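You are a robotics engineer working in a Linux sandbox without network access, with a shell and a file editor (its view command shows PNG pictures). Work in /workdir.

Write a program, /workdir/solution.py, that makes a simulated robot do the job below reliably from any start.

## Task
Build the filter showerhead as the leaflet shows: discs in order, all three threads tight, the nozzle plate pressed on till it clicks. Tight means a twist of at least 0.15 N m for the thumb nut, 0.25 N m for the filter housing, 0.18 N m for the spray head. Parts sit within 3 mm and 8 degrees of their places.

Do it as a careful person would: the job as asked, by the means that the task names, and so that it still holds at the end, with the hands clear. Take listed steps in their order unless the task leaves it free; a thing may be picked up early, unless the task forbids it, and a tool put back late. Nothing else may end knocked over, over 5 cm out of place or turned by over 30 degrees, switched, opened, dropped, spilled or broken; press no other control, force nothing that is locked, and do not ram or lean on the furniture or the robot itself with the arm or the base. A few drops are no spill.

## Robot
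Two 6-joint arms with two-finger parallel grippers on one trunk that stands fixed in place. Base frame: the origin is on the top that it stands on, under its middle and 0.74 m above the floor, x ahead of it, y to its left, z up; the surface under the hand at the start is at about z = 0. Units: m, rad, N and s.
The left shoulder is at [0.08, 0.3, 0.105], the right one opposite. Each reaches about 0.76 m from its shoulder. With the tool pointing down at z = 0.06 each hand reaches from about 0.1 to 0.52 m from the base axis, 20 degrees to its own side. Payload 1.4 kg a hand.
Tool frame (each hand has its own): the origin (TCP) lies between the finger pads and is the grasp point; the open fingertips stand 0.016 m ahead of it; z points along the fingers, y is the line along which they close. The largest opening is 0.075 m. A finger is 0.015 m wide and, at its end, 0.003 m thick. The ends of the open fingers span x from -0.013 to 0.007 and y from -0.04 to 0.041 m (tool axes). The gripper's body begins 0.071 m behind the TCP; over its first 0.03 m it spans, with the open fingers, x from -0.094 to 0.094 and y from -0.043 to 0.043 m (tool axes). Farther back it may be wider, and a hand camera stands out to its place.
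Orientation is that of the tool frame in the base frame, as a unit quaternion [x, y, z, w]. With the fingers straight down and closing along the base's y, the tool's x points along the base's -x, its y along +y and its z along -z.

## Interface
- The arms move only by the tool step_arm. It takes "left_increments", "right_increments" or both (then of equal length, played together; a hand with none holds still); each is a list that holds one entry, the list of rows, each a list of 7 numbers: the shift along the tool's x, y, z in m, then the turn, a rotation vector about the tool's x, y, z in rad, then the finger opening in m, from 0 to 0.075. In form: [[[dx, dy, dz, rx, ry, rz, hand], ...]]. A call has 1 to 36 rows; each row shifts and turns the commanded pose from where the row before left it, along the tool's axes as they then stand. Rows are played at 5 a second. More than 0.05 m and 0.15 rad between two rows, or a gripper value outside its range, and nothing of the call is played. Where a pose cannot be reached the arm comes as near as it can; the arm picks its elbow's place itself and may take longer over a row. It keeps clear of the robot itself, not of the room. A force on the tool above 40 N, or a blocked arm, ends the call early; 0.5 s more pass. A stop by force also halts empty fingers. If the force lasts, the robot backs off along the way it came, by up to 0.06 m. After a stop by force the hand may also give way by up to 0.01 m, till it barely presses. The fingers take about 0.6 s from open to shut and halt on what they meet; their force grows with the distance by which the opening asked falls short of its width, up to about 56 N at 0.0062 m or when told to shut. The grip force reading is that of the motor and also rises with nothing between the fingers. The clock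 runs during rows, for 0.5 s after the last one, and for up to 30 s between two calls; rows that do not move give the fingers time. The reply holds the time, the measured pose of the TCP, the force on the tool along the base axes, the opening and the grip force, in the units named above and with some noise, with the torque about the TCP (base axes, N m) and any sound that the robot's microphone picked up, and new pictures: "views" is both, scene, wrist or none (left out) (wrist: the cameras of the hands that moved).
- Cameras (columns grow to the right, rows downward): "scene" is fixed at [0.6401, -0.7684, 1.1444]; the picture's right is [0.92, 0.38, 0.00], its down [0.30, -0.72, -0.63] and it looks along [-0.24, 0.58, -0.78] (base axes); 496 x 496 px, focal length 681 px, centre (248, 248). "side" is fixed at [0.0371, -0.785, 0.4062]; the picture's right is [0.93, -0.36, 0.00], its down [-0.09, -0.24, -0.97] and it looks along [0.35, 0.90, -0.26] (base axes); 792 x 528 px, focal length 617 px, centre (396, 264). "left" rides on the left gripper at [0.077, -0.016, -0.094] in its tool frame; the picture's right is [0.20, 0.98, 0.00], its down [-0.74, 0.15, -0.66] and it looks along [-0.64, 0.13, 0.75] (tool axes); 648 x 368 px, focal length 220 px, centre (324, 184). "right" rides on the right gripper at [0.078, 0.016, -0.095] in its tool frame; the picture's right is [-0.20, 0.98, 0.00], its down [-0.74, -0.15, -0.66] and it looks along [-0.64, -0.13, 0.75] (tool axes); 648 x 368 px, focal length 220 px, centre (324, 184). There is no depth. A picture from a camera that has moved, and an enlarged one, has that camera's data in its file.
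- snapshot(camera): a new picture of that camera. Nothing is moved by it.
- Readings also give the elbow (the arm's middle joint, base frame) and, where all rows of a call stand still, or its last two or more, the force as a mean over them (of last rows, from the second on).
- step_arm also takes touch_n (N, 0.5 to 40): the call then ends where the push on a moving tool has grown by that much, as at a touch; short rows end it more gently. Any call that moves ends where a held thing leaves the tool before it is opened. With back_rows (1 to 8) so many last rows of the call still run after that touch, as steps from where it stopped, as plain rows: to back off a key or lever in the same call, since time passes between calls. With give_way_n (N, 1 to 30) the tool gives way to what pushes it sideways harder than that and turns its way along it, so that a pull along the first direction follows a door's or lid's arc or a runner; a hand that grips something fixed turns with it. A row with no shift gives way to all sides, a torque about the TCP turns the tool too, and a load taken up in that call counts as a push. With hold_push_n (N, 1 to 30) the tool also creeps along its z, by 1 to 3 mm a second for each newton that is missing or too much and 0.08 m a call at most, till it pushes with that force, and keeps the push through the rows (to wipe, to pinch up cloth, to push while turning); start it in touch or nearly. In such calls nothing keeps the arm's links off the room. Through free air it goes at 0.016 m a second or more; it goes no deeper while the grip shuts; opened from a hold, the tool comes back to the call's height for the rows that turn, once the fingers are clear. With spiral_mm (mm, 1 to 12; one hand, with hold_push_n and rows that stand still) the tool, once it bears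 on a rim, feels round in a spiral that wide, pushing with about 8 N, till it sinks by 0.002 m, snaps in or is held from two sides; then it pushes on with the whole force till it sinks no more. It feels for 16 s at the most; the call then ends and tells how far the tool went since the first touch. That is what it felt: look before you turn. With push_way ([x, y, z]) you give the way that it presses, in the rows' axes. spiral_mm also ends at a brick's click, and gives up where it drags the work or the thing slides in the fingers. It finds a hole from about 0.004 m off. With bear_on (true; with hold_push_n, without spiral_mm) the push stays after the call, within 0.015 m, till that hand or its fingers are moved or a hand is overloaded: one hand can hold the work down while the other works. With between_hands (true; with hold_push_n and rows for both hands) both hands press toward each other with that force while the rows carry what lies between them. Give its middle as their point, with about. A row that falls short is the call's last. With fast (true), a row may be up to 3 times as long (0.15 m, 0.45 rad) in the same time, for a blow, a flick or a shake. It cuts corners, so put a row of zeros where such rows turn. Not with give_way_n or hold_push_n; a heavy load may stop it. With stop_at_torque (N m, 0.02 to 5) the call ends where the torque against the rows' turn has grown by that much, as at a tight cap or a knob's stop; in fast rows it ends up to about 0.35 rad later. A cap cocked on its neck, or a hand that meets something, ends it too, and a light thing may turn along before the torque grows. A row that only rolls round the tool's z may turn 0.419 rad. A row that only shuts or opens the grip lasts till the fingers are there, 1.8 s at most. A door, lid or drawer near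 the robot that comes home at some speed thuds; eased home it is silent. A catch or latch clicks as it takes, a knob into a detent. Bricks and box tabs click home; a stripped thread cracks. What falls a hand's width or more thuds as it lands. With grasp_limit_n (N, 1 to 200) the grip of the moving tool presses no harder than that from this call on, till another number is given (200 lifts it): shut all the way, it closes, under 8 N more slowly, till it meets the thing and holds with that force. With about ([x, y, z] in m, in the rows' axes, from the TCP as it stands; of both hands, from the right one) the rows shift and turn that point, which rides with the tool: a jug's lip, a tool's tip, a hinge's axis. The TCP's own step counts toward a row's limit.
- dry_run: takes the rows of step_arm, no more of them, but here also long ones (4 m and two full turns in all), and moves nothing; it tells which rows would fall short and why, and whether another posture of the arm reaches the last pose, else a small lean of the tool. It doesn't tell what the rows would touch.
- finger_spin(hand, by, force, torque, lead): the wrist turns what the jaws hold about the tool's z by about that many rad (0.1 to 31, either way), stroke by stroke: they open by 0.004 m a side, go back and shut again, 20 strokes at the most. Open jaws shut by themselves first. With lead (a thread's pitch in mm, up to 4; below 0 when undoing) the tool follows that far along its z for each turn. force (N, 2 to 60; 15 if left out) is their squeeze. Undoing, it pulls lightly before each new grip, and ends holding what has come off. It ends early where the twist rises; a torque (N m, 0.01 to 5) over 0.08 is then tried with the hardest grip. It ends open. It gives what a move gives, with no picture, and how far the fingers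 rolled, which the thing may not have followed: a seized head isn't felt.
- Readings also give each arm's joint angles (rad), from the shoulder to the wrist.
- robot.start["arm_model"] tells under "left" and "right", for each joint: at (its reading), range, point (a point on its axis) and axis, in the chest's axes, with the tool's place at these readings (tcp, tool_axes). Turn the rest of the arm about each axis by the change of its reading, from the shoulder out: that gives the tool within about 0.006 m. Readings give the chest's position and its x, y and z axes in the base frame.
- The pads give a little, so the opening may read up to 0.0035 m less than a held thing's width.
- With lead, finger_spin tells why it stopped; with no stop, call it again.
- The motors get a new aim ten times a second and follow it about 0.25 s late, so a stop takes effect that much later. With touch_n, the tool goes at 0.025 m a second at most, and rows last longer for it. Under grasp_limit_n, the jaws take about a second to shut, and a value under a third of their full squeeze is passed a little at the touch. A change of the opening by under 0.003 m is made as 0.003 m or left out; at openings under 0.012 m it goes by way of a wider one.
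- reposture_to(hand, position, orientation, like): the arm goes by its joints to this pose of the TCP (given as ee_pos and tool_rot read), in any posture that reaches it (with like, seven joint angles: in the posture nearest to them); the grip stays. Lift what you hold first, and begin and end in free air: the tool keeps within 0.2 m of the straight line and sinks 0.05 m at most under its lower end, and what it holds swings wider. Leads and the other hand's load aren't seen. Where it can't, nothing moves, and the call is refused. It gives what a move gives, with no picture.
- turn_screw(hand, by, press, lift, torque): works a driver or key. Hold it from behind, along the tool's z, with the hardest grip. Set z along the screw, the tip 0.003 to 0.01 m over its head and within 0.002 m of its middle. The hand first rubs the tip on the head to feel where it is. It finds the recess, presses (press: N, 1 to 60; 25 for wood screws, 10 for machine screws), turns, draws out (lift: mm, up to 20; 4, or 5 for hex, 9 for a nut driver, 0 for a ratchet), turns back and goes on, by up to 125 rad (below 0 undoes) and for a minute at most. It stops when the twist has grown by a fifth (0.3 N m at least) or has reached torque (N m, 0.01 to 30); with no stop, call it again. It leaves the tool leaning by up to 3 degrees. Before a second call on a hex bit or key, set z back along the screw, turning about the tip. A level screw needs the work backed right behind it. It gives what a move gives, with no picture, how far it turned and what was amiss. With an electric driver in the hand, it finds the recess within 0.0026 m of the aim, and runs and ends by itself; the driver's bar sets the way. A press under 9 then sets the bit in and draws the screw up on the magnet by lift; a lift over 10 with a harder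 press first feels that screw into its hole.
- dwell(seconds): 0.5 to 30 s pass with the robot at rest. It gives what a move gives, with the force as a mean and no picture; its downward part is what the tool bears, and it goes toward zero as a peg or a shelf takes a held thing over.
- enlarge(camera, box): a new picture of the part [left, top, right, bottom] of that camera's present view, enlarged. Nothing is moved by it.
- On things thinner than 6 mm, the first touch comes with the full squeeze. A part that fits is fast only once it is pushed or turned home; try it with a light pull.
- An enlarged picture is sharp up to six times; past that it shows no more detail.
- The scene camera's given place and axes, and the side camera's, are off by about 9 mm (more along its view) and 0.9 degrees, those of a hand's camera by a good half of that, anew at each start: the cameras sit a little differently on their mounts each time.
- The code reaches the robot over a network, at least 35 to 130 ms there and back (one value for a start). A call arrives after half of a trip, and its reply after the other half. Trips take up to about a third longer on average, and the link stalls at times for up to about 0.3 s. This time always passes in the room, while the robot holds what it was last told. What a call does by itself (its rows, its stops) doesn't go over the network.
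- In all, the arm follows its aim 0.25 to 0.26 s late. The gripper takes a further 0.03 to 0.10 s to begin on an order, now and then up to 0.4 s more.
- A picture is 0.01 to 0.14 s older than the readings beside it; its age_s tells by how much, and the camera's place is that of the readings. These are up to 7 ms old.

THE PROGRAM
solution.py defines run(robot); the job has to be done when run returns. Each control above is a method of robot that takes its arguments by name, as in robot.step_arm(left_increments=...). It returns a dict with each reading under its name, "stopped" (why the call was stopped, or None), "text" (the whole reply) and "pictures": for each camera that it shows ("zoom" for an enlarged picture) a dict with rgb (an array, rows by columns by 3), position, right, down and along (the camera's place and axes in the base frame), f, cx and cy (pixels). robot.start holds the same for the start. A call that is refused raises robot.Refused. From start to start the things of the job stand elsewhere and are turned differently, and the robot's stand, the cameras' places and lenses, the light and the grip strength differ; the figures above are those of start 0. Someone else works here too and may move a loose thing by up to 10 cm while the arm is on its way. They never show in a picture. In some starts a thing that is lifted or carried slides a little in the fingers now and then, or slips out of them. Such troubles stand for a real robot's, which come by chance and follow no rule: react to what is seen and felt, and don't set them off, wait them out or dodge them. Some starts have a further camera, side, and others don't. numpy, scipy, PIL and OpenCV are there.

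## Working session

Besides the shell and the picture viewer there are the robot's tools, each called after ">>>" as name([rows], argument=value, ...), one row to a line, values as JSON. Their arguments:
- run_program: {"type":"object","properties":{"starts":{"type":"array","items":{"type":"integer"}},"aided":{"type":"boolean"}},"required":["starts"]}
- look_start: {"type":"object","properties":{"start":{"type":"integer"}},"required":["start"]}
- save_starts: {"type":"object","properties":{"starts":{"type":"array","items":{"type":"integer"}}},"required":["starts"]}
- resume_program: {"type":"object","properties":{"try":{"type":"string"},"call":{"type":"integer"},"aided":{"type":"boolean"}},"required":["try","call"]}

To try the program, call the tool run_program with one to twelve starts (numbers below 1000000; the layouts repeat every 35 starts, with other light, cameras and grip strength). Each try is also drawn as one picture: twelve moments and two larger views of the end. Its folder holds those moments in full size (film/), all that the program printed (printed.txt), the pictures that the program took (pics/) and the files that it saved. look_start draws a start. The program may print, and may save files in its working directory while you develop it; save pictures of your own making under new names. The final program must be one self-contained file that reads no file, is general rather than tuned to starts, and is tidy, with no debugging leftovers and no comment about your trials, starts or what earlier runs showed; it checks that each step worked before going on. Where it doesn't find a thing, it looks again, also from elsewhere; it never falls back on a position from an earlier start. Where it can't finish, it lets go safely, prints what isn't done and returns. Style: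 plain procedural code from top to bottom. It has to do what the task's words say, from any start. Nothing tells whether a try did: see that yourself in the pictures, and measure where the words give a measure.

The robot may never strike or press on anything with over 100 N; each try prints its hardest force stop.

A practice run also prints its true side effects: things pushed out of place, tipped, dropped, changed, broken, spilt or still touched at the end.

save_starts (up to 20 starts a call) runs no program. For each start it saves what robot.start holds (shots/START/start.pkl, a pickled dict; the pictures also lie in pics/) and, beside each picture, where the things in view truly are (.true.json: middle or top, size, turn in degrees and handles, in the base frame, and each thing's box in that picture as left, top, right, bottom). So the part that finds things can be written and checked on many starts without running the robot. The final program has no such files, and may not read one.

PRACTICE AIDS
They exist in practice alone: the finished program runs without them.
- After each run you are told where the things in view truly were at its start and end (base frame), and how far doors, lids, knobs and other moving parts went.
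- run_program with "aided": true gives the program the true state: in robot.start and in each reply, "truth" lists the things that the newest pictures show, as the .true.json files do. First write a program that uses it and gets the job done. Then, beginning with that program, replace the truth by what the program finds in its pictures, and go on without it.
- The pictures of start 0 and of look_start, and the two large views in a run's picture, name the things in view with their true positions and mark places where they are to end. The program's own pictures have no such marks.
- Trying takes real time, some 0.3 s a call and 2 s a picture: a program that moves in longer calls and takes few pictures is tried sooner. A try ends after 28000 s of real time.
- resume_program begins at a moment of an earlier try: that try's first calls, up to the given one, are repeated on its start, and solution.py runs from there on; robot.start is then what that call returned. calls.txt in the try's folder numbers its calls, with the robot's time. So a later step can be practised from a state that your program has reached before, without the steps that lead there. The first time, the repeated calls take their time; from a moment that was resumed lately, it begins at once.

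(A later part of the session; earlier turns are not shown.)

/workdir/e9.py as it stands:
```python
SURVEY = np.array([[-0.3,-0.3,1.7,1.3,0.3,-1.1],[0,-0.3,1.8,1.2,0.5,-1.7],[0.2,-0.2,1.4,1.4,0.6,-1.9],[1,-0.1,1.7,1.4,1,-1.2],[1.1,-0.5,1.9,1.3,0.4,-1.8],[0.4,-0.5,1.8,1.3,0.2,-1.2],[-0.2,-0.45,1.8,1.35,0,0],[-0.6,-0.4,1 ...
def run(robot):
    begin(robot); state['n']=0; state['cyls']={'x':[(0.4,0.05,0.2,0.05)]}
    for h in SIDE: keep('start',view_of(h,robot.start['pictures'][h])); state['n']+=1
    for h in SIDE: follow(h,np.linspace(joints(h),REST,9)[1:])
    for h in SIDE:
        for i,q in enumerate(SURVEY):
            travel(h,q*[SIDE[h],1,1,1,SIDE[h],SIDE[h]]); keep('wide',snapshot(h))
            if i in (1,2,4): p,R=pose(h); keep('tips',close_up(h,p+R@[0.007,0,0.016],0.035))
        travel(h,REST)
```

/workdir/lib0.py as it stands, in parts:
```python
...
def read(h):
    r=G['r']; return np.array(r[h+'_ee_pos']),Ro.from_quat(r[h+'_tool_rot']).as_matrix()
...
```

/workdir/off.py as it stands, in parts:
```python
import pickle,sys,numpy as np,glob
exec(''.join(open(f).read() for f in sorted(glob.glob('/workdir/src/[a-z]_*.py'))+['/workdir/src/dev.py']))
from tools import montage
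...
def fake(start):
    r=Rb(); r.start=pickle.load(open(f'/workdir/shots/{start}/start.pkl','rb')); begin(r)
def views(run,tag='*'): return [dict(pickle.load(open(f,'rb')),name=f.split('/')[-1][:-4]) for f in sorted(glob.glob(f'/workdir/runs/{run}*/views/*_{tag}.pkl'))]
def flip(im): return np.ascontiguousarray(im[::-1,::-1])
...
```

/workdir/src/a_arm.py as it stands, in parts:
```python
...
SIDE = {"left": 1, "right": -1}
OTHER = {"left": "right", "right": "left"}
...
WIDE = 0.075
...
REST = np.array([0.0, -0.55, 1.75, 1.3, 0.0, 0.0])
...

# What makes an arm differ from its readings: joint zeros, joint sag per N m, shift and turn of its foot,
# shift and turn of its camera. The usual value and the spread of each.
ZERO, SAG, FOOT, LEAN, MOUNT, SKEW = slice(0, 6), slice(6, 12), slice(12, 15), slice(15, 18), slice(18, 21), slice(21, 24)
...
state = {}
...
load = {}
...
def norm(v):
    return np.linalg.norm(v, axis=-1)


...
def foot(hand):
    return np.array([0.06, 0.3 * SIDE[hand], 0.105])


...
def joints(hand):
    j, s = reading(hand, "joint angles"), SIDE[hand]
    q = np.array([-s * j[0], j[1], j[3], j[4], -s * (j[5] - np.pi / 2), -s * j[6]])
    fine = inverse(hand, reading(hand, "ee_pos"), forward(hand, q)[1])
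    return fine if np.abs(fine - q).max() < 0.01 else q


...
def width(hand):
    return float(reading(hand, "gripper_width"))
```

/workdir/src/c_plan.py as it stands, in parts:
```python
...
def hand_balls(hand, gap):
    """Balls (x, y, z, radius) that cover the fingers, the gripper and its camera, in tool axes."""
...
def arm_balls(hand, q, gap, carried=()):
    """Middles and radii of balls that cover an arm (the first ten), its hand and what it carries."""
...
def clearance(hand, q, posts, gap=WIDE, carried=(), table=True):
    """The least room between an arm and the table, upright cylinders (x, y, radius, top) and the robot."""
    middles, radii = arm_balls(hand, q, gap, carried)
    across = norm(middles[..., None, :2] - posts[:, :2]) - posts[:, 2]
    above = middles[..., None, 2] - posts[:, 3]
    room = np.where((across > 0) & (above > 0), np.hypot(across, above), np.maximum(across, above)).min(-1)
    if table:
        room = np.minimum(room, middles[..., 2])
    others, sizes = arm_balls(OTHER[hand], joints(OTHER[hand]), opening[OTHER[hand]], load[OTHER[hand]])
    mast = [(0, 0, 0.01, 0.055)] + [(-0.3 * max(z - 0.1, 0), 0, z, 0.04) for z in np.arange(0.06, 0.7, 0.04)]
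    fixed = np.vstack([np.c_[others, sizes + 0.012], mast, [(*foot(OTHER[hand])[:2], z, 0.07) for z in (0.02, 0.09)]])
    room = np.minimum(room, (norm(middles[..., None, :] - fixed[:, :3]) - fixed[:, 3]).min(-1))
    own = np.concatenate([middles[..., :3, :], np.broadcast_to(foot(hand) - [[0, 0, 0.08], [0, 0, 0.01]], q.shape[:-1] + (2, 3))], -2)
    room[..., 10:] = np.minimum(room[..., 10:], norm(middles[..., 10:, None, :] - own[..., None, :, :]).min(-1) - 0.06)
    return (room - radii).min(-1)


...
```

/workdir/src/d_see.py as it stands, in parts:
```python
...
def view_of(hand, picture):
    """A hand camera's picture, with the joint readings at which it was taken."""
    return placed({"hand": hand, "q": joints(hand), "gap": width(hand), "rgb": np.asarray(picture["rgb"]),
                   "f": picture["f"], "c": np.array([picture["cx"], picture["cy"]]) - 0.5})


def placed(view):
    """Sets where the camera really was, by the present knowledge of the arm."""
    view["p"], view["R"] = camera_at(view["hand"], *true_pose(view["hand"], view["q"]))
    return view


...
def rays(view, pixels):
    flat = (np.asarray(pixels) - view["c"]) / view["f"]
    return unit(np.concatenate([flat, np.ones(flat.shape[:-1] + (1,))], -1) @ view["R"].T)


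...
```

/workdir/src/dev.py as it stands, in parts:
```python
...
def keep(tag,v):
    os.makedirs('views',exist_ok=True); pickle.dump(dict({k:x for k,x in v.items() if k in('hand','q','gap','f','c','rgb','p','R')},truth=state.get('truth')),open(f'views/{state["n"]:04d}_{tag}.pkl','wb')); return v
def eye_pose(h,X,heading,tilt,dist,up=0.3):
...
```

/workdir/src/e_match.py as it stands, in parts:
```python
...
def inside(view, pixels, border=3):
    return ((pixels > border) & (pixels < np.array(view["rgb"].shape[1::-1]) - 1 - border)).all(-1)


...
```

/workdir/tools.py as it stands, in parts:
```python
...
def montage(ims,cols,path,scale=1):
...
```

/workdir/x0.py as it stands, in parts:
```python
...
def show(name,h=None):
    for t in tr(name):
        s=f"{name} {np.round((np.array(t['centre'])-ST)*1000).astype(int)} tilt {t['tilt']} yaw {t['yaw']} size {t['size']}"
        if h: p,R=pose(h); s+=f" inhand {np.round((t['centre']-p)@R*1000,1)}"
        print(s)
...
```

>>> run_program(starts=[0,3,6,8,13,20,24,29,30,12,16,33], aided=true)

```text
start 0: the program ran to its end; ended at 66 s after 42 calls; force stops 0; side effects: none; picture: runs/020_start0/film.png
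truly, at the start (base frame, m): housing seal middle [0.332, -0.222, 0.019], turned -85.0 degrees; mesh screen middle [0.548, -0.107, 0.004], turned 136.0 degrees; copper filter disc middle [0.422, 0.104, 0.007], turned -140.0 degrees; calcium filter disc middle [0.309, 0.22, 0.007], turned 124.0 degrees; carbon filter disc middle [0.504, 0.269, 0.007], turned 155.0 degrees; clay filter disc middle [0.542, 0.103, 0.007], turned 165.0 degrees; zeolite filter disc middle [0.411, 0.199, 0.007], turned 30.0 degrees; mesh screen middle [0.247, 0.054, 0.004], turned -2.0 degrees; flow limiter middle [0.33, -0.131, 0.01], turned 85.0 degrees; rubber washer middle [0.34, -0.28, 0.02], turned -90.0 degrees; thumb nut middle [0.33, 0.102, 0.007], turned -65.0 degrees; filter housing middle [0.605, -0.172, 0.029], turned 79.0 degrees; spray head middle [0.299, -0.025, 0.031], turned 76.0 degrees; nozzle plate middle [0.427, -0.155, 0.007], turned -76.0 degrees; leaflet middle [0.715, 0.176, 0.133], turned -90.0 degrees
truly, at the end (base frame, m): housing seal middle [0.332, -0.222, 0.019], turned -85.0 degrees; mesh screen middle [0.548, -0.107, 0.004], turned 136.0 degrees; copper filter disc middle [0.422, 0.104, 0.007], turned -140.0 degrees; calcium filter disc middle [0.309, 0.22, 0.007], turned 124.0 degrees; carbon filter disc middle [0.504, 0.269, 0.007], turned 155.0 degrees; clay filter disc middle [0.542, 0.103, 0.007], turned 165.0 degrees; zeolite filter disc middle [0.411, 0.199, 0.007], turned 30.0 degrees; mesh screen middle [0.247, 0.054, 0.004], turned -2.0 degrees; flow limiter middle [0.33, -0.131, 0.01], turned 85.0 degrees; rubber washer middle [0.34, -0.28, 0.02], turned -90.0 degrees; thumb nut middle [0.33, 0.102, 0.007], turned -65.0 degrees; filter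 housing middle [0.605, -0.172, 0.029], turned 79.0 degrees; spray head middle [0.299, -0.025, 0.031], turned 76.0 degrees; nozzle plate middle [0.427, -0.155, 0.007], turned -76.0 degrees

start 3: the program ran to its end; ended at 68 s after 42 calls; force stops 0; side effects: none; picture: runs/020_start3/film.png
truly, at the start (base frame, m): housing seal middle [0.265, 0.067, 0.02], turned -135.0 degrees; mesh screen middle [0.555, 0.459, 0.004], turned -16.0 degrees; copper filter disc middle [0.74, 0.249, 0.007], turned -42.0 degrees; calcium filter disc middle [0.394, 0.397, 0.007], turned -140.0 degrees; carbon filter disc middle [0.605, 0.135, 0.007], turned -70.0 degrees; clay filter disc middle [0.524, 0.27, 0.007], turned -133.0 degrees; zeolite filter disc middle [0.3, 0.194, 0.007], turned 58.0 degrees; mesh screen middle [0.641, 0.248, 0.004], turned -117.0 degrees; flow limiter middle [0.267, -0.111, 0.01], turned 127.0 degrees; rubber washer middle [0.217, 0.02, 0.019], turned -132.0 degrees; thumb nut middle [0.652, 0.366, 0.007], turned 66.0 degrees; filter housing middle [0.161, -0.137, 0.029], turned -101.0 degrees; spray head middle [0.409, 0.28, 0.031], turned -140.0 degrees; nozzle plate middle [0.335, -0.009, 0.007], turned 178.0 degrees; masking tape middle [0.262, -0.488, 0.013], turned -140.0 degrees
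truly, at the end (base frame, m): housing seal middle [0.265, 0.067, 0.02], turned -135.0 degrees; mesh screen middle [0.555, 0.459, 0.004], turned -16.0 degrees; copper filter disc middle [0.74, 0.249, 0.007], turned -42.0 degrees; calcium filter disc middle [0.394, 0.397, 0.007], turned -140.0 degrees; carbon filter disc middle [0.605, 0.135, 0.007], turned -70.0 degrees; clay filter disc middle [0.524, 0.27, 0.007], turned -133.0 degrees; zeolite filter disc middle [0.3, 0.194, 0.007], turned 58.0 degrees; mesh screen middle [0.641, 0.248, 0.004], turned -117.0 degrees; flow limiter middle [0.267, -0.111, 0.01], turned 127.0 degrees; rubber washer middle [0.217, 0.02, 0.019], turned -132.0 degrees; thumb nut middle [0.652, 0.366, 0.007], turned 66.0 degrees; filter housing middle [0.161, -0.137, 0.029], turned -101.0 degrees; spray head middle [0.409, 0.28, 0.031], turned -140.0 degrees; nozzle plate middle [0.335, -0.009, 0.007], turned 178.0 degrees; masking tape middle [0.262, -0.488, 0.013], turned -140.0 degrees

start 6: the program ran to its end; ended at 67 s after 42 calls; force stops 0; side effects: none; picture: runs/020_start6/film.png
truly, at the start (base frame, m): housing seal middle [0.198, -0.009, 0.02], turned -131.0 degrees; mesh screen middle [0.334, 0.312, 0.004], turned 43.0 degrees; copper filter disc middle [0.522, 0.054, 0.007], turned -78.0 degrees; calcium filter disc middle [0.396, 0.396, 0.007], turned 35.0 degrees; carbon filter disc middle [0.52, 0.272, 0.007], turned 69.0 degrees; clay filter disc middle [0.353, 0.193, 0.007], turned -97.0 degrees; zeolite filter disc middle [0.457, 0.162, 0.007], turned 99.0 degrees; mesh screen middle [0.639, 0.193, 0.004], turned -101.0 degrees; flow limiter middle [0.012, -0.182, 0.01], turned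 -26.0 degrees; rubber washer middle [0.152, -0.052, 0.016], turned -142.0 degrees; thumb nut middle [0.46, 0.025, 0.007], turned -117.0 degrees; filter housing middle [0.194, -0.166, 0.029], turned -133.0 degrees; spray head middle [0.389, -0.046, 0.031], turned -71.0 degrees; nozzle plate middle [0.234, 0.129, 0.007], turned 30.0 degrees; masking tape middle [0.191, -0.559, 0.013], turned -140.0 degrees; leaflet middle [0.691, -0.003, 0.133], turned -131.0 degrees
truly, at the end (base frame, m): housing seal middle [0.198, -0.009, 0.02], turned -131.0 degrees; mesh screen middle [0.334, 0.312, 0.004], turned 43.0 degrees; copper filter disc middle [0.522, 0.054, 0.007], turned -78.0 degrees; calcium filter disc middle [0.396, 0.396, 0.007], turned 35.0 degrees; carbon filter disc middle [0.52, 0.272, 0.007], turned 69.0 degrees; clay filter disc middle [0.353, 0.193, 0.007], turned -97.0 degrees; zeolite filter disc middle [0.457, 0.162, 0.007], turned 99.0 degrees; mesh screen middle [0.639, 0.193, 0.004], turned -101.0 degrees; flow limiter middle [0.012, -0.182, 0.01], turned -26.0 degrees; rubber washer middle [0.152, -0.052, 0.016], turned -142.0 degrees; thumb nut middle [0.46, 0.025, 0.007], turned -117.0 degrees; filter housing middle [0.194, -0.166, 0.029], turned -133.0 degrees; spray head middle [0.389, -0.046, 0.031], turned -71.0 degrees; nozzle plate middle [0.234, 0.129, 0.007], turned 30.0 degrees; masking tape middle [0.191, -0.559, 0.013], turned -140.0 degrees

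start 8: the program ran to its end; ended at 66 s after 42 calls; force stops 0; side effects: none; picture: runs/020_start8/film.png
truly, at the start (base frame, m): housing seal middle [0.221, 0.032, 0.02], turned -135.0 degrees; mesh screen middle [0.55, 0.181, 0.004], turned 110.0 degrees; copper filter disc middle [0.509, 0.107, 0.007], turned -24.0 degrees; calcium filter disc middle [0.291, 0.366, 0.007], turned -157.0 degrees; carbon filter disc middle [0.328, -0.007, 0.007], turned -65.0 degrees; clay filter disc middle [0.48, 0.224, 0.007], turned -45.0 degrees; zeolite filter disc middle [0.443, 0.005, 0.007], turned -59.0 degrees; mesh screen middle [0.658, 0.23, 0.004], turned 46.0 degrees; flow limiter middle [0.078, -0.013, 0.01], turned -9.0 degrees; rubber washer middle [0.178, -0.005, 0.016], turned -140.0 degrees; thumb nut middle [0.574, 0.45, 0.007], turned 56.0 degrees; filter housing middle [0.193, -0.145, 0.029], turned 7.0 degrees; spray head middle [0.397, -0.23, 0.031], turned -95.0 degrees; nozzle plate middle [0.534, -0.094, 0.007], turned 2.0 degrees; masking tape middle [0.226, -0.523, 0.013], turned -140.0 degrees; leaflet middle [0.752, 0.089, 0.133], turned -134.0 degrees
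truly, at the end (base frame, m): housing seal middle [0.221, 0.032, 0.02], turned -135.0 degrees; mesh screen middle [0.55, 0.181, 0.004], turned 110.0 degrees; copper filter disc middle [0.509, 0.107, 0.007], turned -24.0 degrees; calcium filter disc middle [0.291, 0.366, 0.007], turned -157.0 degrees; carbon filter disc middle [0.328, -0.007, 0.007], turned -65.0 degrees; clay filter disc middle [0.48, 0.224, 0.007], turned -45.0 degrees; zeolite filter disc middle [0.443, 0.005, 0.007], turned -59.0 degrees; mesh screen middle [0.658, 0.23, 0.004], turned 46.0 degrees; flow limiter middle [0.078, -0.013, 0.01], turned -9.0 degrees; rubber washer middle [0.178, -0.005, 0.016], turned -140.0 degrees; thumb nut middle [0.574, 0.45, 0.007], turned 56.0 degrees; filter housing middle [0.193, -0.145, 0.029], turned 7.0 degrees; spray head middle [0.397, -0.23, 0.031], turned -95.0 degrees; nozzle plate middle [0.534, -0.094, 0.007], turned 2.0 degrees; masking tape middle [0.226, -0.523, 0.013], turned -140.0 degrees

start 13: the program ran to its end; ended at 65 s after 42 calls; force stops 0; side effects: none; picture: runs/020_start13/film.png
truly, at the start (base frame, m): housing seal middle [0.351, -0.219, 0.019], turned -93.0 degrees; mesh screen middle [0.52, 0.139, 0.004], turned -164.0 degrees; copper filter disc middle [0.49, 0.333, 0.007], turned 81.0 degrees; calcium filter disc middle [0.325, 0.108, 0.007], turned 118.0 degrees; carbon filter disc middle [0.454, 0.245, 0.007], turned -145.0 degrees; clay filter disc middle [0.217, 0.084, 0.007], turned 78.0 degrees; zeolite filter disc middle [0.305, 0.206, 0.007], turned -119.0 degrees; mesh screen middle [0.314, -0.047, 0.004], turned 84.0 degrees; flow limiter middle [0.566, -0.163, 0.01], turned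 118.0 degrees; rubber washer middle [0.34, -0.28, 0.02], turned -90.0 degrees; thumb nut middle [0.536, 0.218, 0.007], turned 102.0 degrees; filter housing middle [0.204, -0.409, 0.029], turned 137.0 degrees; spray head middle [0.524, 0.011, 0.031], turned 78.0 degrees; nozzle plate middle [0.494, -0.117, 0.007], turned -17.0 degrees; leaflet middle [0.697, 0.143, 0.133], turned -91.0 degrees
truly, at the end (base frame, m): housing seal middle [0.351, -0.219, 0.019], turned -93.0 degrees; mesh screen middle [0.52, 0.139, 0.004], turned -164.0 degrees; copper filter disc middle [0.49, 0.333, 0.007], turned 81.0 degrees; calcium filter disc middle [0.325, 0.108, 0.007], turned 118.0 degrees; carbon filter disc middle [0.454, 0.245, 0.007], turned -145.0 degrees; clay filter disc middle [0.217, 0.084, 0.007], turned 78.0 degrees; zeolite filter disc middle [0.305, 0.206, 0.007], turned -119.0 degrees; mesh screen middle [0.314, -0.047, 0.004], turned 84.0 degrees; flow limiter middle [0.566, -0.163, 0.01], turned 118.0 degrees; rubber washer middle [0.34, -0.28, 0.02], turned -90.0 degrees; thumb nut middle [0.536, 0.218, 0.007], turned 102.0 degrees; filter housing middle [0.204, -0.409, 0.029], turned 137.0 degrees; spray head middle [0.524, 0.011, 0.031], turned 78.0 degrees; nozzle plate middle [0.494, -0.117, 0.007], turned -17.0 degrees

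start 20: the program ran to its end; ended at 65 s after 42 calls; force stops 0; side effects: none; picture: runs/020_start20/film.png
truly, at the start (base frame, m): housing seal middle [0.34, -0.215, 0.02], turned -90.0 degrees; mesh screen middle [0.508, 0.066, 0.004], turned 161.0 degrees; copper filter disc middle [0.478, 0.172, 0.007], turned 124.0 degrees; calcium filter disc middle [0.419, 0.343, 0.007], turned 155.0 degrees; carbon filter disc middle [0.27, -0.051, 0.007], turned 85.0 degrees; clay filter disc middle [0.177, -0.003, 0.007], turned 30.0 degrees; zeolite filter disc middle [0.524, 0.245, 0.007], turned 6.0 degrees; mesh screen middle [0.525, -0.083, 0.004], turned 160.0 degrees; flow limiter middle [0.323, -0.033, 0.01], turned 84.0 degrees; rubber washer middle [0.34, -0.276, 0.016], turned -94.0 degrees; thumb nut middle [0.349, 0.224, 0.007], turned 51.0 degrees; filter housing middle [0.542, -0.355, 0.029], turned 5.0 degrees; spray head middle [0.233, -0.327, 0.031], turned -155.0 degrees; nozzle plate middle [0.65, -0.147, 0.007], turned -84.0 degrees; leaflet middle [0.699, 0.148, 0.133], turned -93.0 degrees
truly, at the end (base frame, m): housing seal middle [0.34, -0.215, 0.02], turned -90.0 degrees; mesh screen middle [0.508, 0.066, 0.004], turned 161.0 degrees; copper filter disc middle [0.478, 0.172, 0.007], turned 124.0 degrees; calcium filter disc middle [0.419, 0.343, 0.007], turned 155.0 degrees; carbon filter disc middle [0.27, -0.051, 0.007], turned 85.0 degrees; clay filter disc middle [0.177, -0.003, 0.007], turned 30.0 degrees; zeolite filter disc middle [0.524, 0.245, 0.007], turned 6.0 degrees; mesh screen middle [0.525, -0.083, 0.004], turned 160.0 degrees; flow limiter middle [0.323, -0.033, 0.01], turned 84.0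 degrees; rubber washer middle [0.34, -0.276, 0.016], turned -94.0 degrees; thumb nut middle [0.349, 0.224, 0.007], turned 51.0 degrees; filter housing middle [0.542, -0.355, 0.029], turned 5.0 degrees; spray head middle [0.233, -0.327, 0.031], turned -155.0 degrees; nozzle plate middle [0.65, -0.147, 0.007], turned -84.0 degrees

start 24: the program ran to its end; ended at 65 s after 42 calls; force stops 0; side effects: none; picture: runs/020_start24/film.png
truly, at the start (base frame, m): housing seal middle [0.19, 0.035, 0.02], turned -90.0 degrees; mesh screen middle [0.28, 0.528, 0.004], turned -72.0 degrees; copper filter disc middle [0.232, 0.347, 0.007], turned 153.0 degrees; calcium filter disc middle [0.25, 0.453, 0.007], turned 5.0 degrees; carbon filter disc middle [0.008, 0.486, 0.007], turned 44.0 degrees; clay filter disc middle [0.158, 0.595, 0.007], turned -16.0 degrees; zeolite filter disc middle [0.328, 0.227, 0.007], turned -65.0 degrees; mesh screen middle [0.114, 0.177, 0.004], turned -13.0 degrees; flow limiter middle [0.357, 0.045, 0.01], turned 87.0 degrees; rubber washer middle [0.182, -0.03, 0.016], turned -87.0 degrees; thumb nut middle [0.318, 0.392, 0.007], turned 164.0 degrees; filter housing middle [0.283, -0.132, 0.029], turned -109.0 degrees; spray head middle [0.319, 0.099, 0.031], turned 1.0 degrees; nozzle plate middle [0.417, 0.061, 0.007], turned -165.0 degrees; leaflet middle [0.503, 0.363, 0.133], turned -88.0 degrees; masking tape middle [0.58, -0.36, 0.013], turned -95.0 degrees
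truly, at the end (base frame, m): housing seal middle [0.19, 0.035, 0.02], turned -90.0 degrees; mesh screen middle [0.28, 0.528, 0.004], turned -72.0 degrees; copper filter disc middle [0.232, 0.347, 0.007], turned 153.0 degrees; calcium filter disc middle [0.25, 0.453, 0.007], turned 5.0 degrees; carbon filter disc middle [0.008, 0.486, 0.007], turned 44.0 degrees; clay filter disc middle [0.158, 0.595, 0.007], turned -16.0 degrees; zeolite filter disc middle [0.328, 0.227, 0.007], turned -65.0 degrees; mesh screen middle [0.114, 0.177, 0.004], turned -13.0 degrees; flow limiter middle [0.357, 0.045, 0.01], turned 87.0 degrees; rubber washer middle [0.182, -0.03, 0.016], turned -87.0 degrees; thumb nut middle [0.318, 0.392, 0.007], turned 164.0 degrees; filter housing middle [0.283, -0.132, 0.029], turned -109.0 degrees; spray head middle [0.319, 0.099, 0.031], turned 1.0 degrees; nozzle plate middle [0.417, 0.061, 0.007], turned -165.0 degrees; leaflet middle [0.503, 0.363, 0.133], turned -88.0 degrees; masking tape middle [0.58, -0.36, 0.013], turned -95.0 degrees

start 29: the program ran to its end; ended at 64 s after 42 calls; force stops 0; side effects: none; picture: runs/020_start29/film.png
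truly, at the start (base frame, m): housing seal middle [0.124, -0.004, 0.02], turned -135.0 degrees; mesh screen middle [0.47, 0.103, 0.004], turned -84.0 degrees; copper filter disc middle [0.309, 0.356, 0.007], turned 57.0 degrees; calcium filter disc middle [0.436, 0.242, 0.007], turned -130.0 degrees; carbon filter disc middle [0.378, 0.032, 0.007], turned 10.0 degrees; clay filter disc middle [0.208, 0.276, 0.007], turned 91.0 degrees; zeolite filter disc middle [0.139, 0.134, 0.007], turned 77.0 degrees; mesh screen middle [0.499, 0.303, 0.004], turned -77.0 degrees; flow limiter middle [0.063, 0.124, 0.01], turned -44.0 degrees; rubber washer middle [0.08, -0.046, 0.016], turned -144.0 degrees; thumb nut middle [0.507, 0.161, 0.007], turned -99.0 degrees; filter housing middle [0.219, -0.041, 0.029], turned -60.0 degrees; spray head middle [0.261, -0.125, 0.031], turned -86.0 degrees; nozzle plate middle [0.008, -0.12, 0.007], turned 11.0 degrees; leaflet middle [0.695, 0.052, 0.133], turned -132.0 degrees; masking tape middle [0.12, -0.559, 0.013], turned -140.0 degrees
truly, at the end (base frame, m): housing seal middle [0.124, -0.004, 0.02], turned -135.0 degrees; mesh screen middle [0.47, 0.103, 0.004], turned -84.0 degrees; copper filter disc middle [0.309, 0.356, 0.007], turned 57.0 degrees; calcium filter disc middle [0.436, 0.242, 0.007], turned -130.0 degrees; carbon filter disc middle [0.378, 0.032, 0.007], turned 10.0 degrees; clay filter disc middle [0.208, 0.276, 0.007], turned 91.0 degrees; zeolite filter disc middle [0.139, 0.134, 0.007], turned 77.0 degrees; mesh screen middle [0.499, 0.303, 0.004], turned -77.0 degrees; flow limiter middle [0.063, 0.124, 0.01], turned -44.0 degrees; rubber washer middle [0.08, -0.046, 0.016], turned -144.0 degrees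; thumb nut middle [0.507, 0.161, 0.007], turned -99.0 degrees; filter housing middle [0.219, -0.041, 0.029], turned -60.0 degrees; spray head middle [0.261, -0.125, 0.031], turned -86.0 degrees; nozzle plate middle [0.008, -0.12, 0.007], turned 11.0 degrees; masking tape middle [0.12, -0.559, 0.013], turned -140.0 degrees

start 30: the program ran to its end; ended at 66 s after 42 calls; force stops 0; side effects: none; picture: runs/020_start30/film.png
truly, at the start (base frame, m): housing seal middle [0.159, 0.032, 0.02], turned -135.0 degrees; mesh screen middle [0.293, 0.21, 0.004], turned -25.0 degrees; copper filter disc middle [0.37, 0.361, 0.007], turned -130.0 degrees; calcium filter disc middle [0.382, 0.239, 0.007], turned -75.0 degrees; carbon filter disc middle [0.439, 0.095, 0.007], turned 133.0 degrees; clay filter disc middle [0.531, 0.192, 0.007], turned 29.0 degrees; zeolite filter disc middle [0.574, 0.413, 0.007], turned 98.0 degrees; mesh screen middle [0.481, 0.312, 0.004], turned 78.0 degrees; flow limiter middle [0.066, -0.037, 0.01], turned -120.0 degrees; rubber washer middle [0.107, -0.008, 0.016], turned -133.0 degrees; thumb nut middle [0.155, 0.151, 0.007], turned -165.0 degrees; filter housing middle [0.29, -0.169, 0.029], turned -101.0 degrees; spray head middle [0.373, 0.01, 0.031], turned -114.0 degrees; nozzle plate middle [0.232, -0.07, 0.007], turned 177.0 degrees; leaflet middle [0.687, 0.049, 0.133], turned -133.0 degrees; masking tape middle [0.156, -0.523, 0.013], turned -140.0 degrees
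truly, at the end (base frame, m): housing seal middle [0.159, 0.032, 0.02], turned -135.0 degrees; mesh screen middle [0.293, 0.21, 0.004], turned -25.0 degrees; copper filter disc middle [0.37, 0.361, 0.007], turned -130.0 degrees; calcium filter disc middle [0.382, 0.239, 0.007], turned -75.0 degrees; carbon filter disc middle [0.439, 0.095, 0.007], turned 133.0 degrees; clay filter disc middle [0.531, 0.192, 0.007], turned 29.0 degrees; zeolite filter disc middle [0.574, 0.413, 0.007], turned 98.0 degrees; mesh screen middle [0.481, 0.312, 0.004], turned 78.0 degrees; flow limiter middle [0.066, -0.037, 0.01], turned -120.0 degrees; rubber washer middle [0.107, -0.008, 0.016], turned -133.0 degrees; thumb nut middle [0.155, 0.151, 0.007], turned -165.0 degrees; filter housing middle [0.29, -0.169, 0.029], turned -101.0 degrees; spray head middle [0.373, 0.01, 0.031], turned -114.0 degrees; nozzle plate middle [0.232, -0.07, 0.007], turned 177.0 degrees; masking tape middle [0.156, -0.523, 0.013], turned -140.0 degrees

start 12: the program ran to its end; ended at 67 s after 42 calls; force stops 0; side effects: none; picture: runs/020_start12/film.png
truly, at the start (base frame, m): housing seal middle [0.34, -0.115, 0.02], turned -90.0 degrees; mesh screen middle [0.521, 0.092, 0.004], turned -18.0 degrees; copper filter disc middle [0.138, 0.213, 0.007], turned 61.0 degrees; calcium filter disc middle [0.438, 0.18, 0.007], turned 12.0 degrees; carbon filter disc middle [0.42, 0.383, 0.007], turned -74.0 degrees; clay filter disc middle [0.451, 0.295, 0.007], turned -50.0 degrees; zeolite filter disc middle [0.268, 0.113, 0.007], turned 27.0 degrees; mesh screen middle [0.321, 0.198, 0.004], turned 146.0 degrees; flow limiter middle [0.278, -0.048, 0.01], turned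 109.0 degrees; rubber washer middle [0.336, -0.18, 0.016], turned -81.0 degrees; thumb nut middle [0.497, 0.0, 0.007], turned 4.0 degrees; filter housing middle [0.552, -0.131, 0.029], turned -96.0 degrees; spray head middle [0.337, -0.039, 0.031], turned 94.0 degrees; nozzle plate middle [0.436, -0.273, 0.007], turned -140.0 degrees; leaflet middle [0.661, 0.375, 0.133], turned -85.0 degrees; masking tape middle [0.73, -0.51, 0.013], turned -95.0 degrees
truly, at the end (base frame, m): housing seal middle [0.34, -0.115, 0.02], turned -90.0 degrees; mesh screen middle [0.521, 0.092, 0.004], turned -18.0 degrees; copper filter disc middle [0.138, 0.213, 0.007], turned 61.0 degrees; calcium filter disc middle [0.438, 0.18, 0.007], turned 12.0 degrees; carbon filter disc middle [0.42, 0.383, 0.007], turned -74.0 degrees; clay filter disc middle [0.451, 0.295, 0.007], turned -50.0 degrees; zeolite filter disc middle [0.268, 0.113, 0.007], turned 27.0 degrees; mesh screen middle [0.321, 0.198, 0.004], turned 146.0 degrees; flow limiter middle [0.278, -0.048, 0.01], turned 109.0 degrees; rubber washer middle [0.336, -0.18, 0.016], turned -81.0 degrees; thumb nut middle [0.497, 0.0, 0.007], turned 4.0 degrees; filter housing middle [0.552, -0.131, 0.029], turned -96.0 degrees; spray head middle [0.337, -0.039, 0.031], turned 94.0 degrees; nozzle plate middle [0.436, -0.273, 0.007], turned -140.0 degrees; leaflet middle [0.661, 0.375, 0.133], turned -85.0 degrees

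start 16: the program ran to its end; ended at 67 s after 42 calls; force stops 0; side effects: none; picture: runs/020_start16/film.png
truly, at the start (base frame, m): housing seal middle [0.23, -0.039, 0.02], turned -135.0 degrees; mesh screen middle [0.33, 0.105, 0.004], turned 95.0 degrees; copper filter disc middle [0.488, 0.123, 0.007], turned -64.0 degrees; calcium filter disc middle [0.516, 0.287, 0.007], turned -72.0 degrees; carbon filter disc middle [0.432, 0.189, 0.007], turned 23.0 degrees; clay filter disc middle [0.555, 0.071, 0.007], turned 90.0 degrees; zeolite filter disc middle [0.479, -0.101, 0.007], turned 44.0 degrees; mesh screen middle [0.596, 0.182, 0.004], turned 154.0 degrees; flow limiter middle [0.396, -0.188, 0.01], turned -65.0 degrees; rubber washer middle [0.184, -0.085, 0.02], turned -135.0 degrees; thumb nut middle [0.586, 0.335, 0.007], turned 172.0 degrees; filter housing middle [0.332, -0.091, 0.029], turned -9.0 degrees; spray head middle [0.289, -0.186, 0.031], turned -117.0 degrees; nozzle plate middle [0.153, -0.216, 0.007], turned -16.0 degrees; masking tape middle [0.226, -0.594, 0.013], turned -140.0 degrees; leaflet middle [0.745, -0.039, 0.133], turned -136.0 degrees
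truly, at the end (base frame, m): housing seal middle [0.23, -0.039, 0.02], turned -135.0 degrees; mesh screen middle [0.33, 0.105, 0.004], turned 95.0 degrees; copper filter disc middle [0.488, 0.123, 0.007], turned -64.0 degrees; calcium filter disc middle [0.516, 0.287, 0.007], turned -72.0 degrees; carbon filter disc middle [0.432, 0.189, 0.007], turned 23.0 degrees; clay filter disc middle [0.555, 0.071, 0.007], turned 90.0 degrees; zeolite filter disc middle [0.479, -0.101, 0.007], turned 44.0 degrees; mesh screen middle [0.596, 0.182, 0.004], turned 154.0 degrees; flow limiter middle [0.396, -0.188, 0.01], turned -65.0 degrees; rubber washer middle [0.184, -0.085, 0.02], turned -135.0 degrees; thumb nut middle [0.586, 0.335, 0.007], turned 172.0 degrees; filter housing middle [0.332, -0.091, 0.029], turned -9.0 degrees; spray head middle [0.289, -0.186, 0.031], turned -117.0 degrees; nozzle plate middle [0.153, -0.216, 0.007], turned -16.0 degrees; masking tape middle [0.226, -0.594, 0.013], turned -140.0 degrees

start 33: the program ran to its end; ended at 64 s after 42 calls; force stops 0; side effects: none; picture: runs/020_start33/film.png
truly, at the start (base frame, m): housing seal middle [0.236, 0.033, 0.02], turned -88.0 degrees; mesh screen middle [0.149, 0.189, 0.004], turned -104.0 degrees; copper filter disc middle [0.282, 0.461, 0.007], turned -18.0 degrees; calcium filter disc middle [0.26, 0.342, 0.007], turned 160.0 degrees; carbon filter disc middle [0.175, 0.273, 0.007], turned -153.0 degrees; clay filter disc middle [0.182, 0.534, 0.007], turned 155.0 degrees; zeolite filter disc middle [0.261, 0.546, 0.007], turned 178.0 degrees; mesh screen middle [0.4, 0.044, 0.004], turned 0.0 degrees; flow limiter middle [0.478, 0.113, 0.01], turned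 -89.0 degrees; thumb nut middle [0.392, 0.129, 0.007], turned 49.0 degrees; filter housing middle [0.533, -0.115, 0.029], turned -68.0 degrees; spray head middle [0.385, -0.097, 0.031], turned 160.0 degrees; nozzle plate middle [0.307, -0.217, 0.007], turned 107.0 degrees; leaflet middle [0.568, 0.391, 0.133], turned -92.0 degrees; masking tape middle [0.63, -0.36, 0.013], turned -95.0 degrees
truly, at the end (base frame, m): housing seal middle [0.236, 0.033, 0.02], turned -88.0 degrees; mesh screen middle [0.149, 0.189, 0.004], turned -104.0 degrees; copper filter disc middle [0.282, 0.461, 0.007], turned -18.0 degrees; calcium filter disc middle [0.26, 0.342, 0.007], turned 160.0 degrees; carbon filter disc middle [0.175, 0.273, 0.007], turned -153.0 degrees; clay filter disc middle [0.182, 0.534, 0.007], turned 155.0 degrees; zeolite filter disc middle [0.261, 0.546, 0.007], turned 178.0 degrees; mesh screen middle [0.4, 0.044, 0.004], turned 0.0 degrees; flow limiter middle [0.478, 0.113, 0.01], turned -89.0 degrees; rubber washer middle [0.251, -0.032, 0.016], turned -92.0 degrees; thumb nut middle [0.392, 0.129, 0.007], turned 49.0 degrees; filter housing middle [0.533, -0.115, 0.029], turned -68.0 degrees; spray head middle [0.385, -0.097, 0.031], turned 160.0 degrees; nozzle plate middle [0.307, -0.217, 0.007], turned 107.0 degrees; leaflet middle [0.568, 0.391, 0.133], turned -92.0 degrees
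```

```bash
cd /workdir
cat > a6.py <<'E'
from off import *
V=views('020_start29/'); 
montage([flip(V[i]['rgb']) for i in (2,5,7,12,14,4)],2,'pics/m.png')
E
python3 a6.py
```

```text
Traceback (most recent call last):
  File "/workdir/a6.py", line 3, in <module>
    montage([flip(V[i]['rgb']) for i in (2,5,7,12,14,4)],2,'pics/m.png')
                  ~^^^
IndexError: list index out of range
```

View /workdir/pics/m.png

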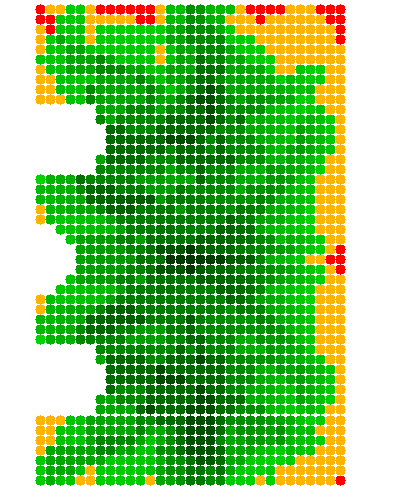

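```bash
cd /workdir && sed -i "s#runs/{run}\*/views#runs/{run}{\"*\" if len(run)==3 else \"\"}/views#" off.py && sed -i "s#020_start29/#020_start29#" a6.py && python3 a6.py && echo ok
```

```text
ok
```

View /workdir/pics/m.png

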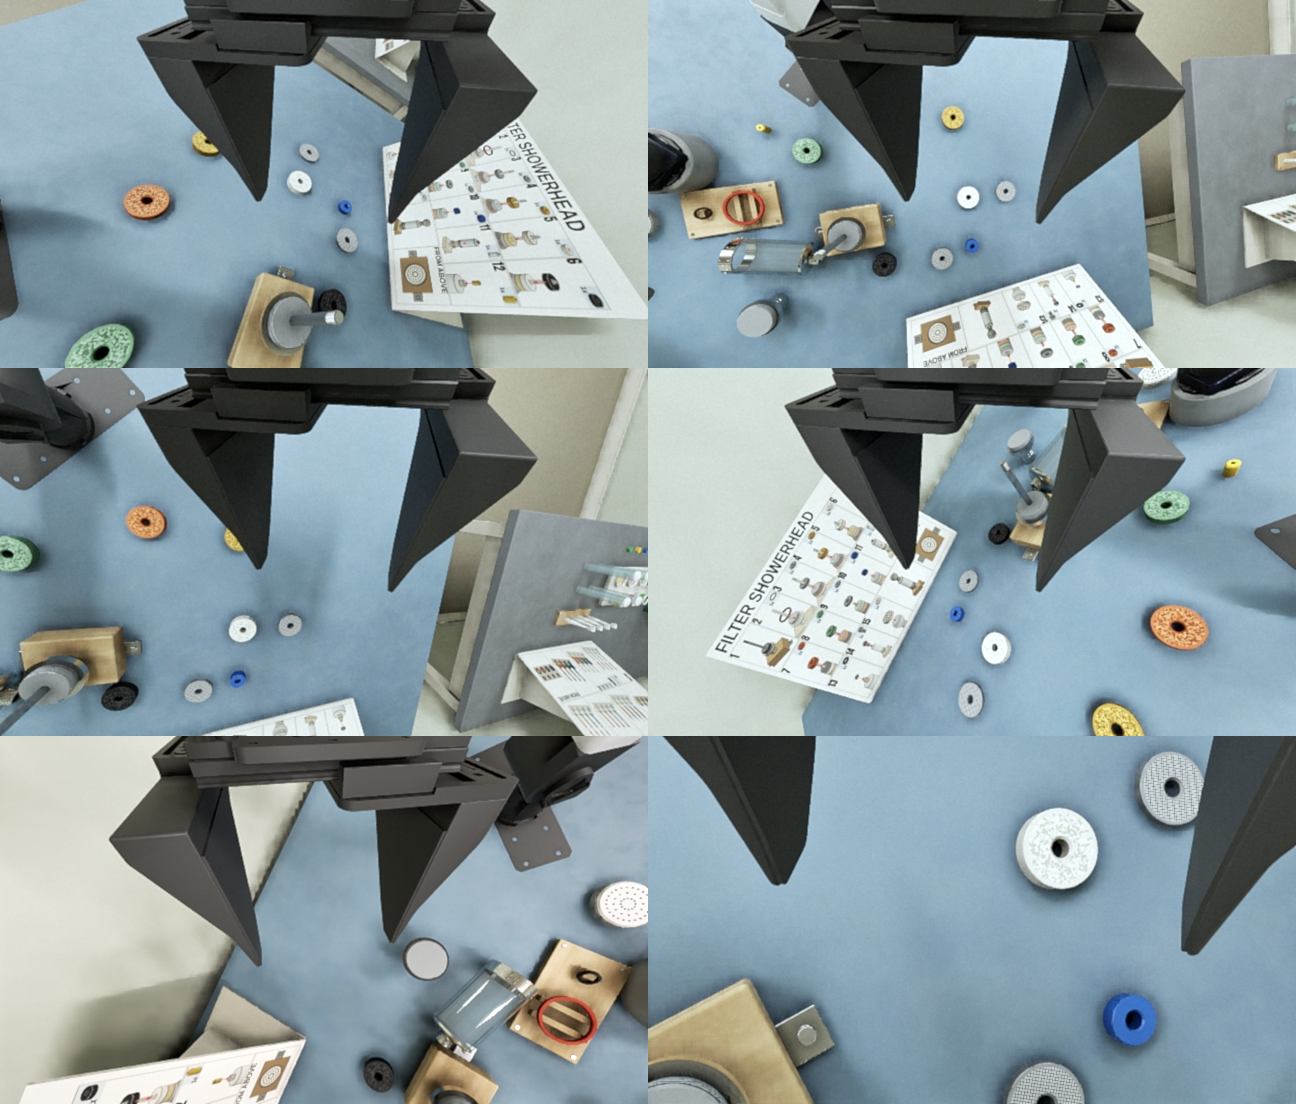

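```bash
cd /workdir && python3 - <<'E'
s=open('src/d_see.py').read()
s=s.replace('''    return placed({"hand": hand, "q": joints(hand), "gap": width(hand), "rgb": np.asarray(picture["rgb"]),
''','''    return placed({"hand": hand, "q": joints(hand), "gap": width(hand), "other": joints(OTHER[hand]),
                   "rgb": np.asarray(picture["rgb"]),
''')
open('src/d_see.py','w').write(s)
s=open('src/dev.py').read()
s=s.replace("('hand','q','gap','f'","('hand','other','q','gap','f'")
open('src/dev.py','w').write(s)
s=open('src/c_plan.py').read()
s=s.replace('''    mast = [(0, 0, 0.01, 0.055)] + [(-0.3 * max(z - 0.1, 0), 0, z, 0.04) for z in np.arange(0.06, 0.7, 0.04)]
''','').replace("sizes + 0.012], mast,","sizes + 0.012], MAST,")
open('src/c_plan.py','w').write(s)
s=open('src/a_arm.py').read()
s=s.replace('''
# What makes''','''MAST = np.array([(0, 0, 0.01, 0.055)] + [(-0.3 * max(z - 0.1, 0), 0, z, 0.04) for z in np.arange(0.06, 0.7, 0.04)])

# What makes''')
open('src/a_arm.py','w').write(s)
E
cat > src/f_colour.py <<'E'


# ---------------------------------------------------------------- colours

def pixel_grid(view, step):
    rows, columns = view["rgb"].shape[:2]
    return np.stack(np.meshgrid(np.arange(step // 2, columns, step), np.arange(step // 2, rows, step)), -1)


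def on_level(view, pixels, z):
    """Where the rays through these pixels meet a level plane."""
    way = rays(view, pixels)
    return view["p"] + way * ((z - view["p"][2]) / np.minimum(way[..., 2:], -1e-3))


def open_view(view):
    """A mask of the pixels in which the robot itself does not show."""
    if "open" not in view:
        hand = view["hand"]
        own, own_size = arm_balls(hand, view["q"], view["gap"])
        other, other_size = arm_balls(OTHER[hand], view["other"], WIDE)
        ahead = np.r_[:10, 10 + np.flatnonzero(hand_balls(hand, WIDE)[:, 2] > -0.09)]
        middles = np.vstack([own[ahead], other, MAST[:, :3], [foot(h) - [0, 0, z] for h in SIDE for z in (0, 0.06)]]) - view["p"]
        radii = np.r_[own_size[ahead], other_size, 0.8 * MAST[:, 3], [0.04] * 4]
        along = rays(view, pixel_grid(view, 4)) @ middles.T
        met = ((along > 0) & (norm(middles) ** 2 - along ** 2 < radii ** 2)).any(-1)
        view["open"] = cv2.resize(1 - met.astype(np.float32), view["rgb"].shape[1::-1]) > 0.9
    return view["open"]


def tint(view):
    """Each pixel's lightness, redness and yellowness as logarithms, counted from the table's own colour."""
    if "tint" not in view:
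        r, g, b = np.moveaxis(np.log(cv2.GaussianBlur(view["rgb"].astype(np.float32), (0, 0), 0.8) + 10), -1, 0)
        logs = np.dstack([(r + g + b) / 3, r - g, g - b])
        some = logs[4::8, 4::8].reshape(-1, 3)
        ground = on_level(view, pixel_grid(view, 8), 0).reshape(-1, 3)
        some = some[(norm(ground[:, :2] - [0.3, 0]) < 0.6) & (some[:, 0] > 4.2) & (some[:, 1] + some[:, 2] < -0.1)]
        if len(some) > 200:
            votes = (norm(some[::10, None, 1:] - some[::3, 1:]) < 0.03).sum(1)
            table = some[norm(some[:, 1:] - some[::10][votes.argmax(), 1:]) < 0.04]
            state["table", view["hand"]] = np.median(table, 0)
        view["tint"] = logs - state["table", view["hand"]].astype(np.float32)
    return view["tint"]


def table_mask(view):
    """The pixels that show the bare table, in light or shade."""
    t = tint(view)
    shade = np.clip(-t[..., 0], 0, 0.6)
    return (norm(t[..., 1:]) < 0.09 + 0.15 * shade) & (t[..., 0] > -0.75) & (t[..., 0] < 0.3) & open_view(view)


def blobs(view):
    """The middles and colours of the round patches that the table surrounds."""
    t = tint(view)
    things = cv2.morphologyEx(((norm(t[..., 1:]) > 0.15) | (t[..., 0] < -0.75) | ~open_view(view)).astype(np.uint8),
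                              cv2.MORPH_OPEN, np.ones((3, 3), np.uint8))
    found = []
    for border in cv2.findContours(things, cv2.RETR_LIST, cv2.CHAIN_APPROX_NONE)[0]:
        pixels = border[:, 0]
        if len(pixels) < 20 or not inside(view, pixels, 1).all() or not open_view(view)[pixels[:, 1], pixels[:, 0]].all():
            continue
        (_, radius), middle = cv2.minEnclosingCircle(on_level(view, pixels, 0.007)[:, :2].astype(np.float32)), pixels.mean(0)
        area, hull = cv2.contourArea(border), cv2.contourArea(cv2.convexHull(border))
        ring = (middle + 0.7 * (pixels - middle)).astype(int)
        if 0.005 < radius < 0.05 and area > 0.9 * hull and things[ring[:, 1], ring[:, 0]].mean() > 0.8:
            found.append((middle, np.median(t[ring[:, 1], ring[:, 0]], 0), radius))
    return found
E
cat >> off.py <<'E'
STARTS=[0,3,6,8,12,13,16,20,24,29,30,33]
WORLD=pickle.load(open('/workdir/W.pkl','rb'))
def survey_views(s,tag='wide'):
    fake(s); V=views(f'020_start{s}',tag)
    for v in V: v.setdefault('other',REST); placed(v)
    return V
E
cat > a9.py <<'E'
from off import *
ims=[]
for s,i in ((0,1),(3,9),(6,2),(8,11),(12,3),(13,14),(16,0),(20,10),(24,4),(30,9),(33,5),(33,13)):
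    V=survey_views(s); v=V[i]; m=table_mask(v); im=v['rgb'].copy(); im[m]=(im[m]*0.5+[0,110,0]).astype(np.uint8); im[~open_view(v)]//=3
    for c,col,r in blobs(v): cv2.circle(im,tuple(c.astype(int)),4,(255,0,255),-1)
    print(s,state['table',v['hand']],[len(blobs(v)) for v in V]); ims.append(flip(im))
montage(ims,3,'pics/m.png',0.72)
E
time python3 a9.py
```

```text
0 [ 5.1059 -0.0954 -0.0689] [8, 6, 9, 6, 1, 0, 6, 5, 3, 5, 6, 4, 1, 0, 6, 5]
3 [ 4.9991 -0.1349 -0.031 ] [4, 7, 7, 11, 2, 2, 5, 7, 2, 3, 3, 3, 0, 0, 4, 1]
6 [ 5.0561 -0.0822 -0.0497] [8, 7, 7, 8, 4, 1, 3, 6, 5, 4, 5, 4, 2, 0, 4, 3]
8 [ 5.0787 -0.1469 -0.0672] [5, 3, 8, 5, 1, 1, 7, 7, 5, 5, 5, 3, 0, 0, 7, 3]
12 [ 5.0715 -0.1276 -0.069 ] [9, 9, 8, 10, 3, 3, 6, 9, 4, 4, 8, 3, 1, 0, 2, 3]
13 [ 5.1129 -0.1334 -0.0923] [6, 3, 6, 8, 1, 1, 7, 6, 3, 3, 8, 3, 0, 1, 5, 8]
16 [ 5.0253 -0.1349 -0.0895] [5, 6, 6, 6, 0, 1, 5, 6, 6, 8, 8, 4, 2, 0, 10, 4]
20 [ 4.8861 -0.1531 -0.038 ] [6, 5, 8, 8, 2, 1, 6, 7, 6, 5, 8, 6, 1, 1, 3, 4]
24 [ 4.927  -0.1143 -0.0358] [7, 4, 5, 7, 6, 4, 2, 6, 1, 1, 4, 2, 0, 0, 2, 2]
30 [ 4.9339 -0.18   -0.0989] [7, 5, 8, 9, 4, 3, 4, 7, 2, 2, 5, 2, 1, 0, 4, 3]
33 [ 4.8403 -0.1075 -0.0365] [10, 4, 5, 5, 7, 3, 5, 8, 4, 2, 8, 3, 1, 0, 5, 5]
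33 [ 4.9941 -0.1224 -0.0573] [10, 4, 5, 5, 7, 3, 5, 8, 4, 2, 8, 3, 1, 0, 5, 5]
real	0m5.946s
user	0m5.310s
sys	0m0.623s
```

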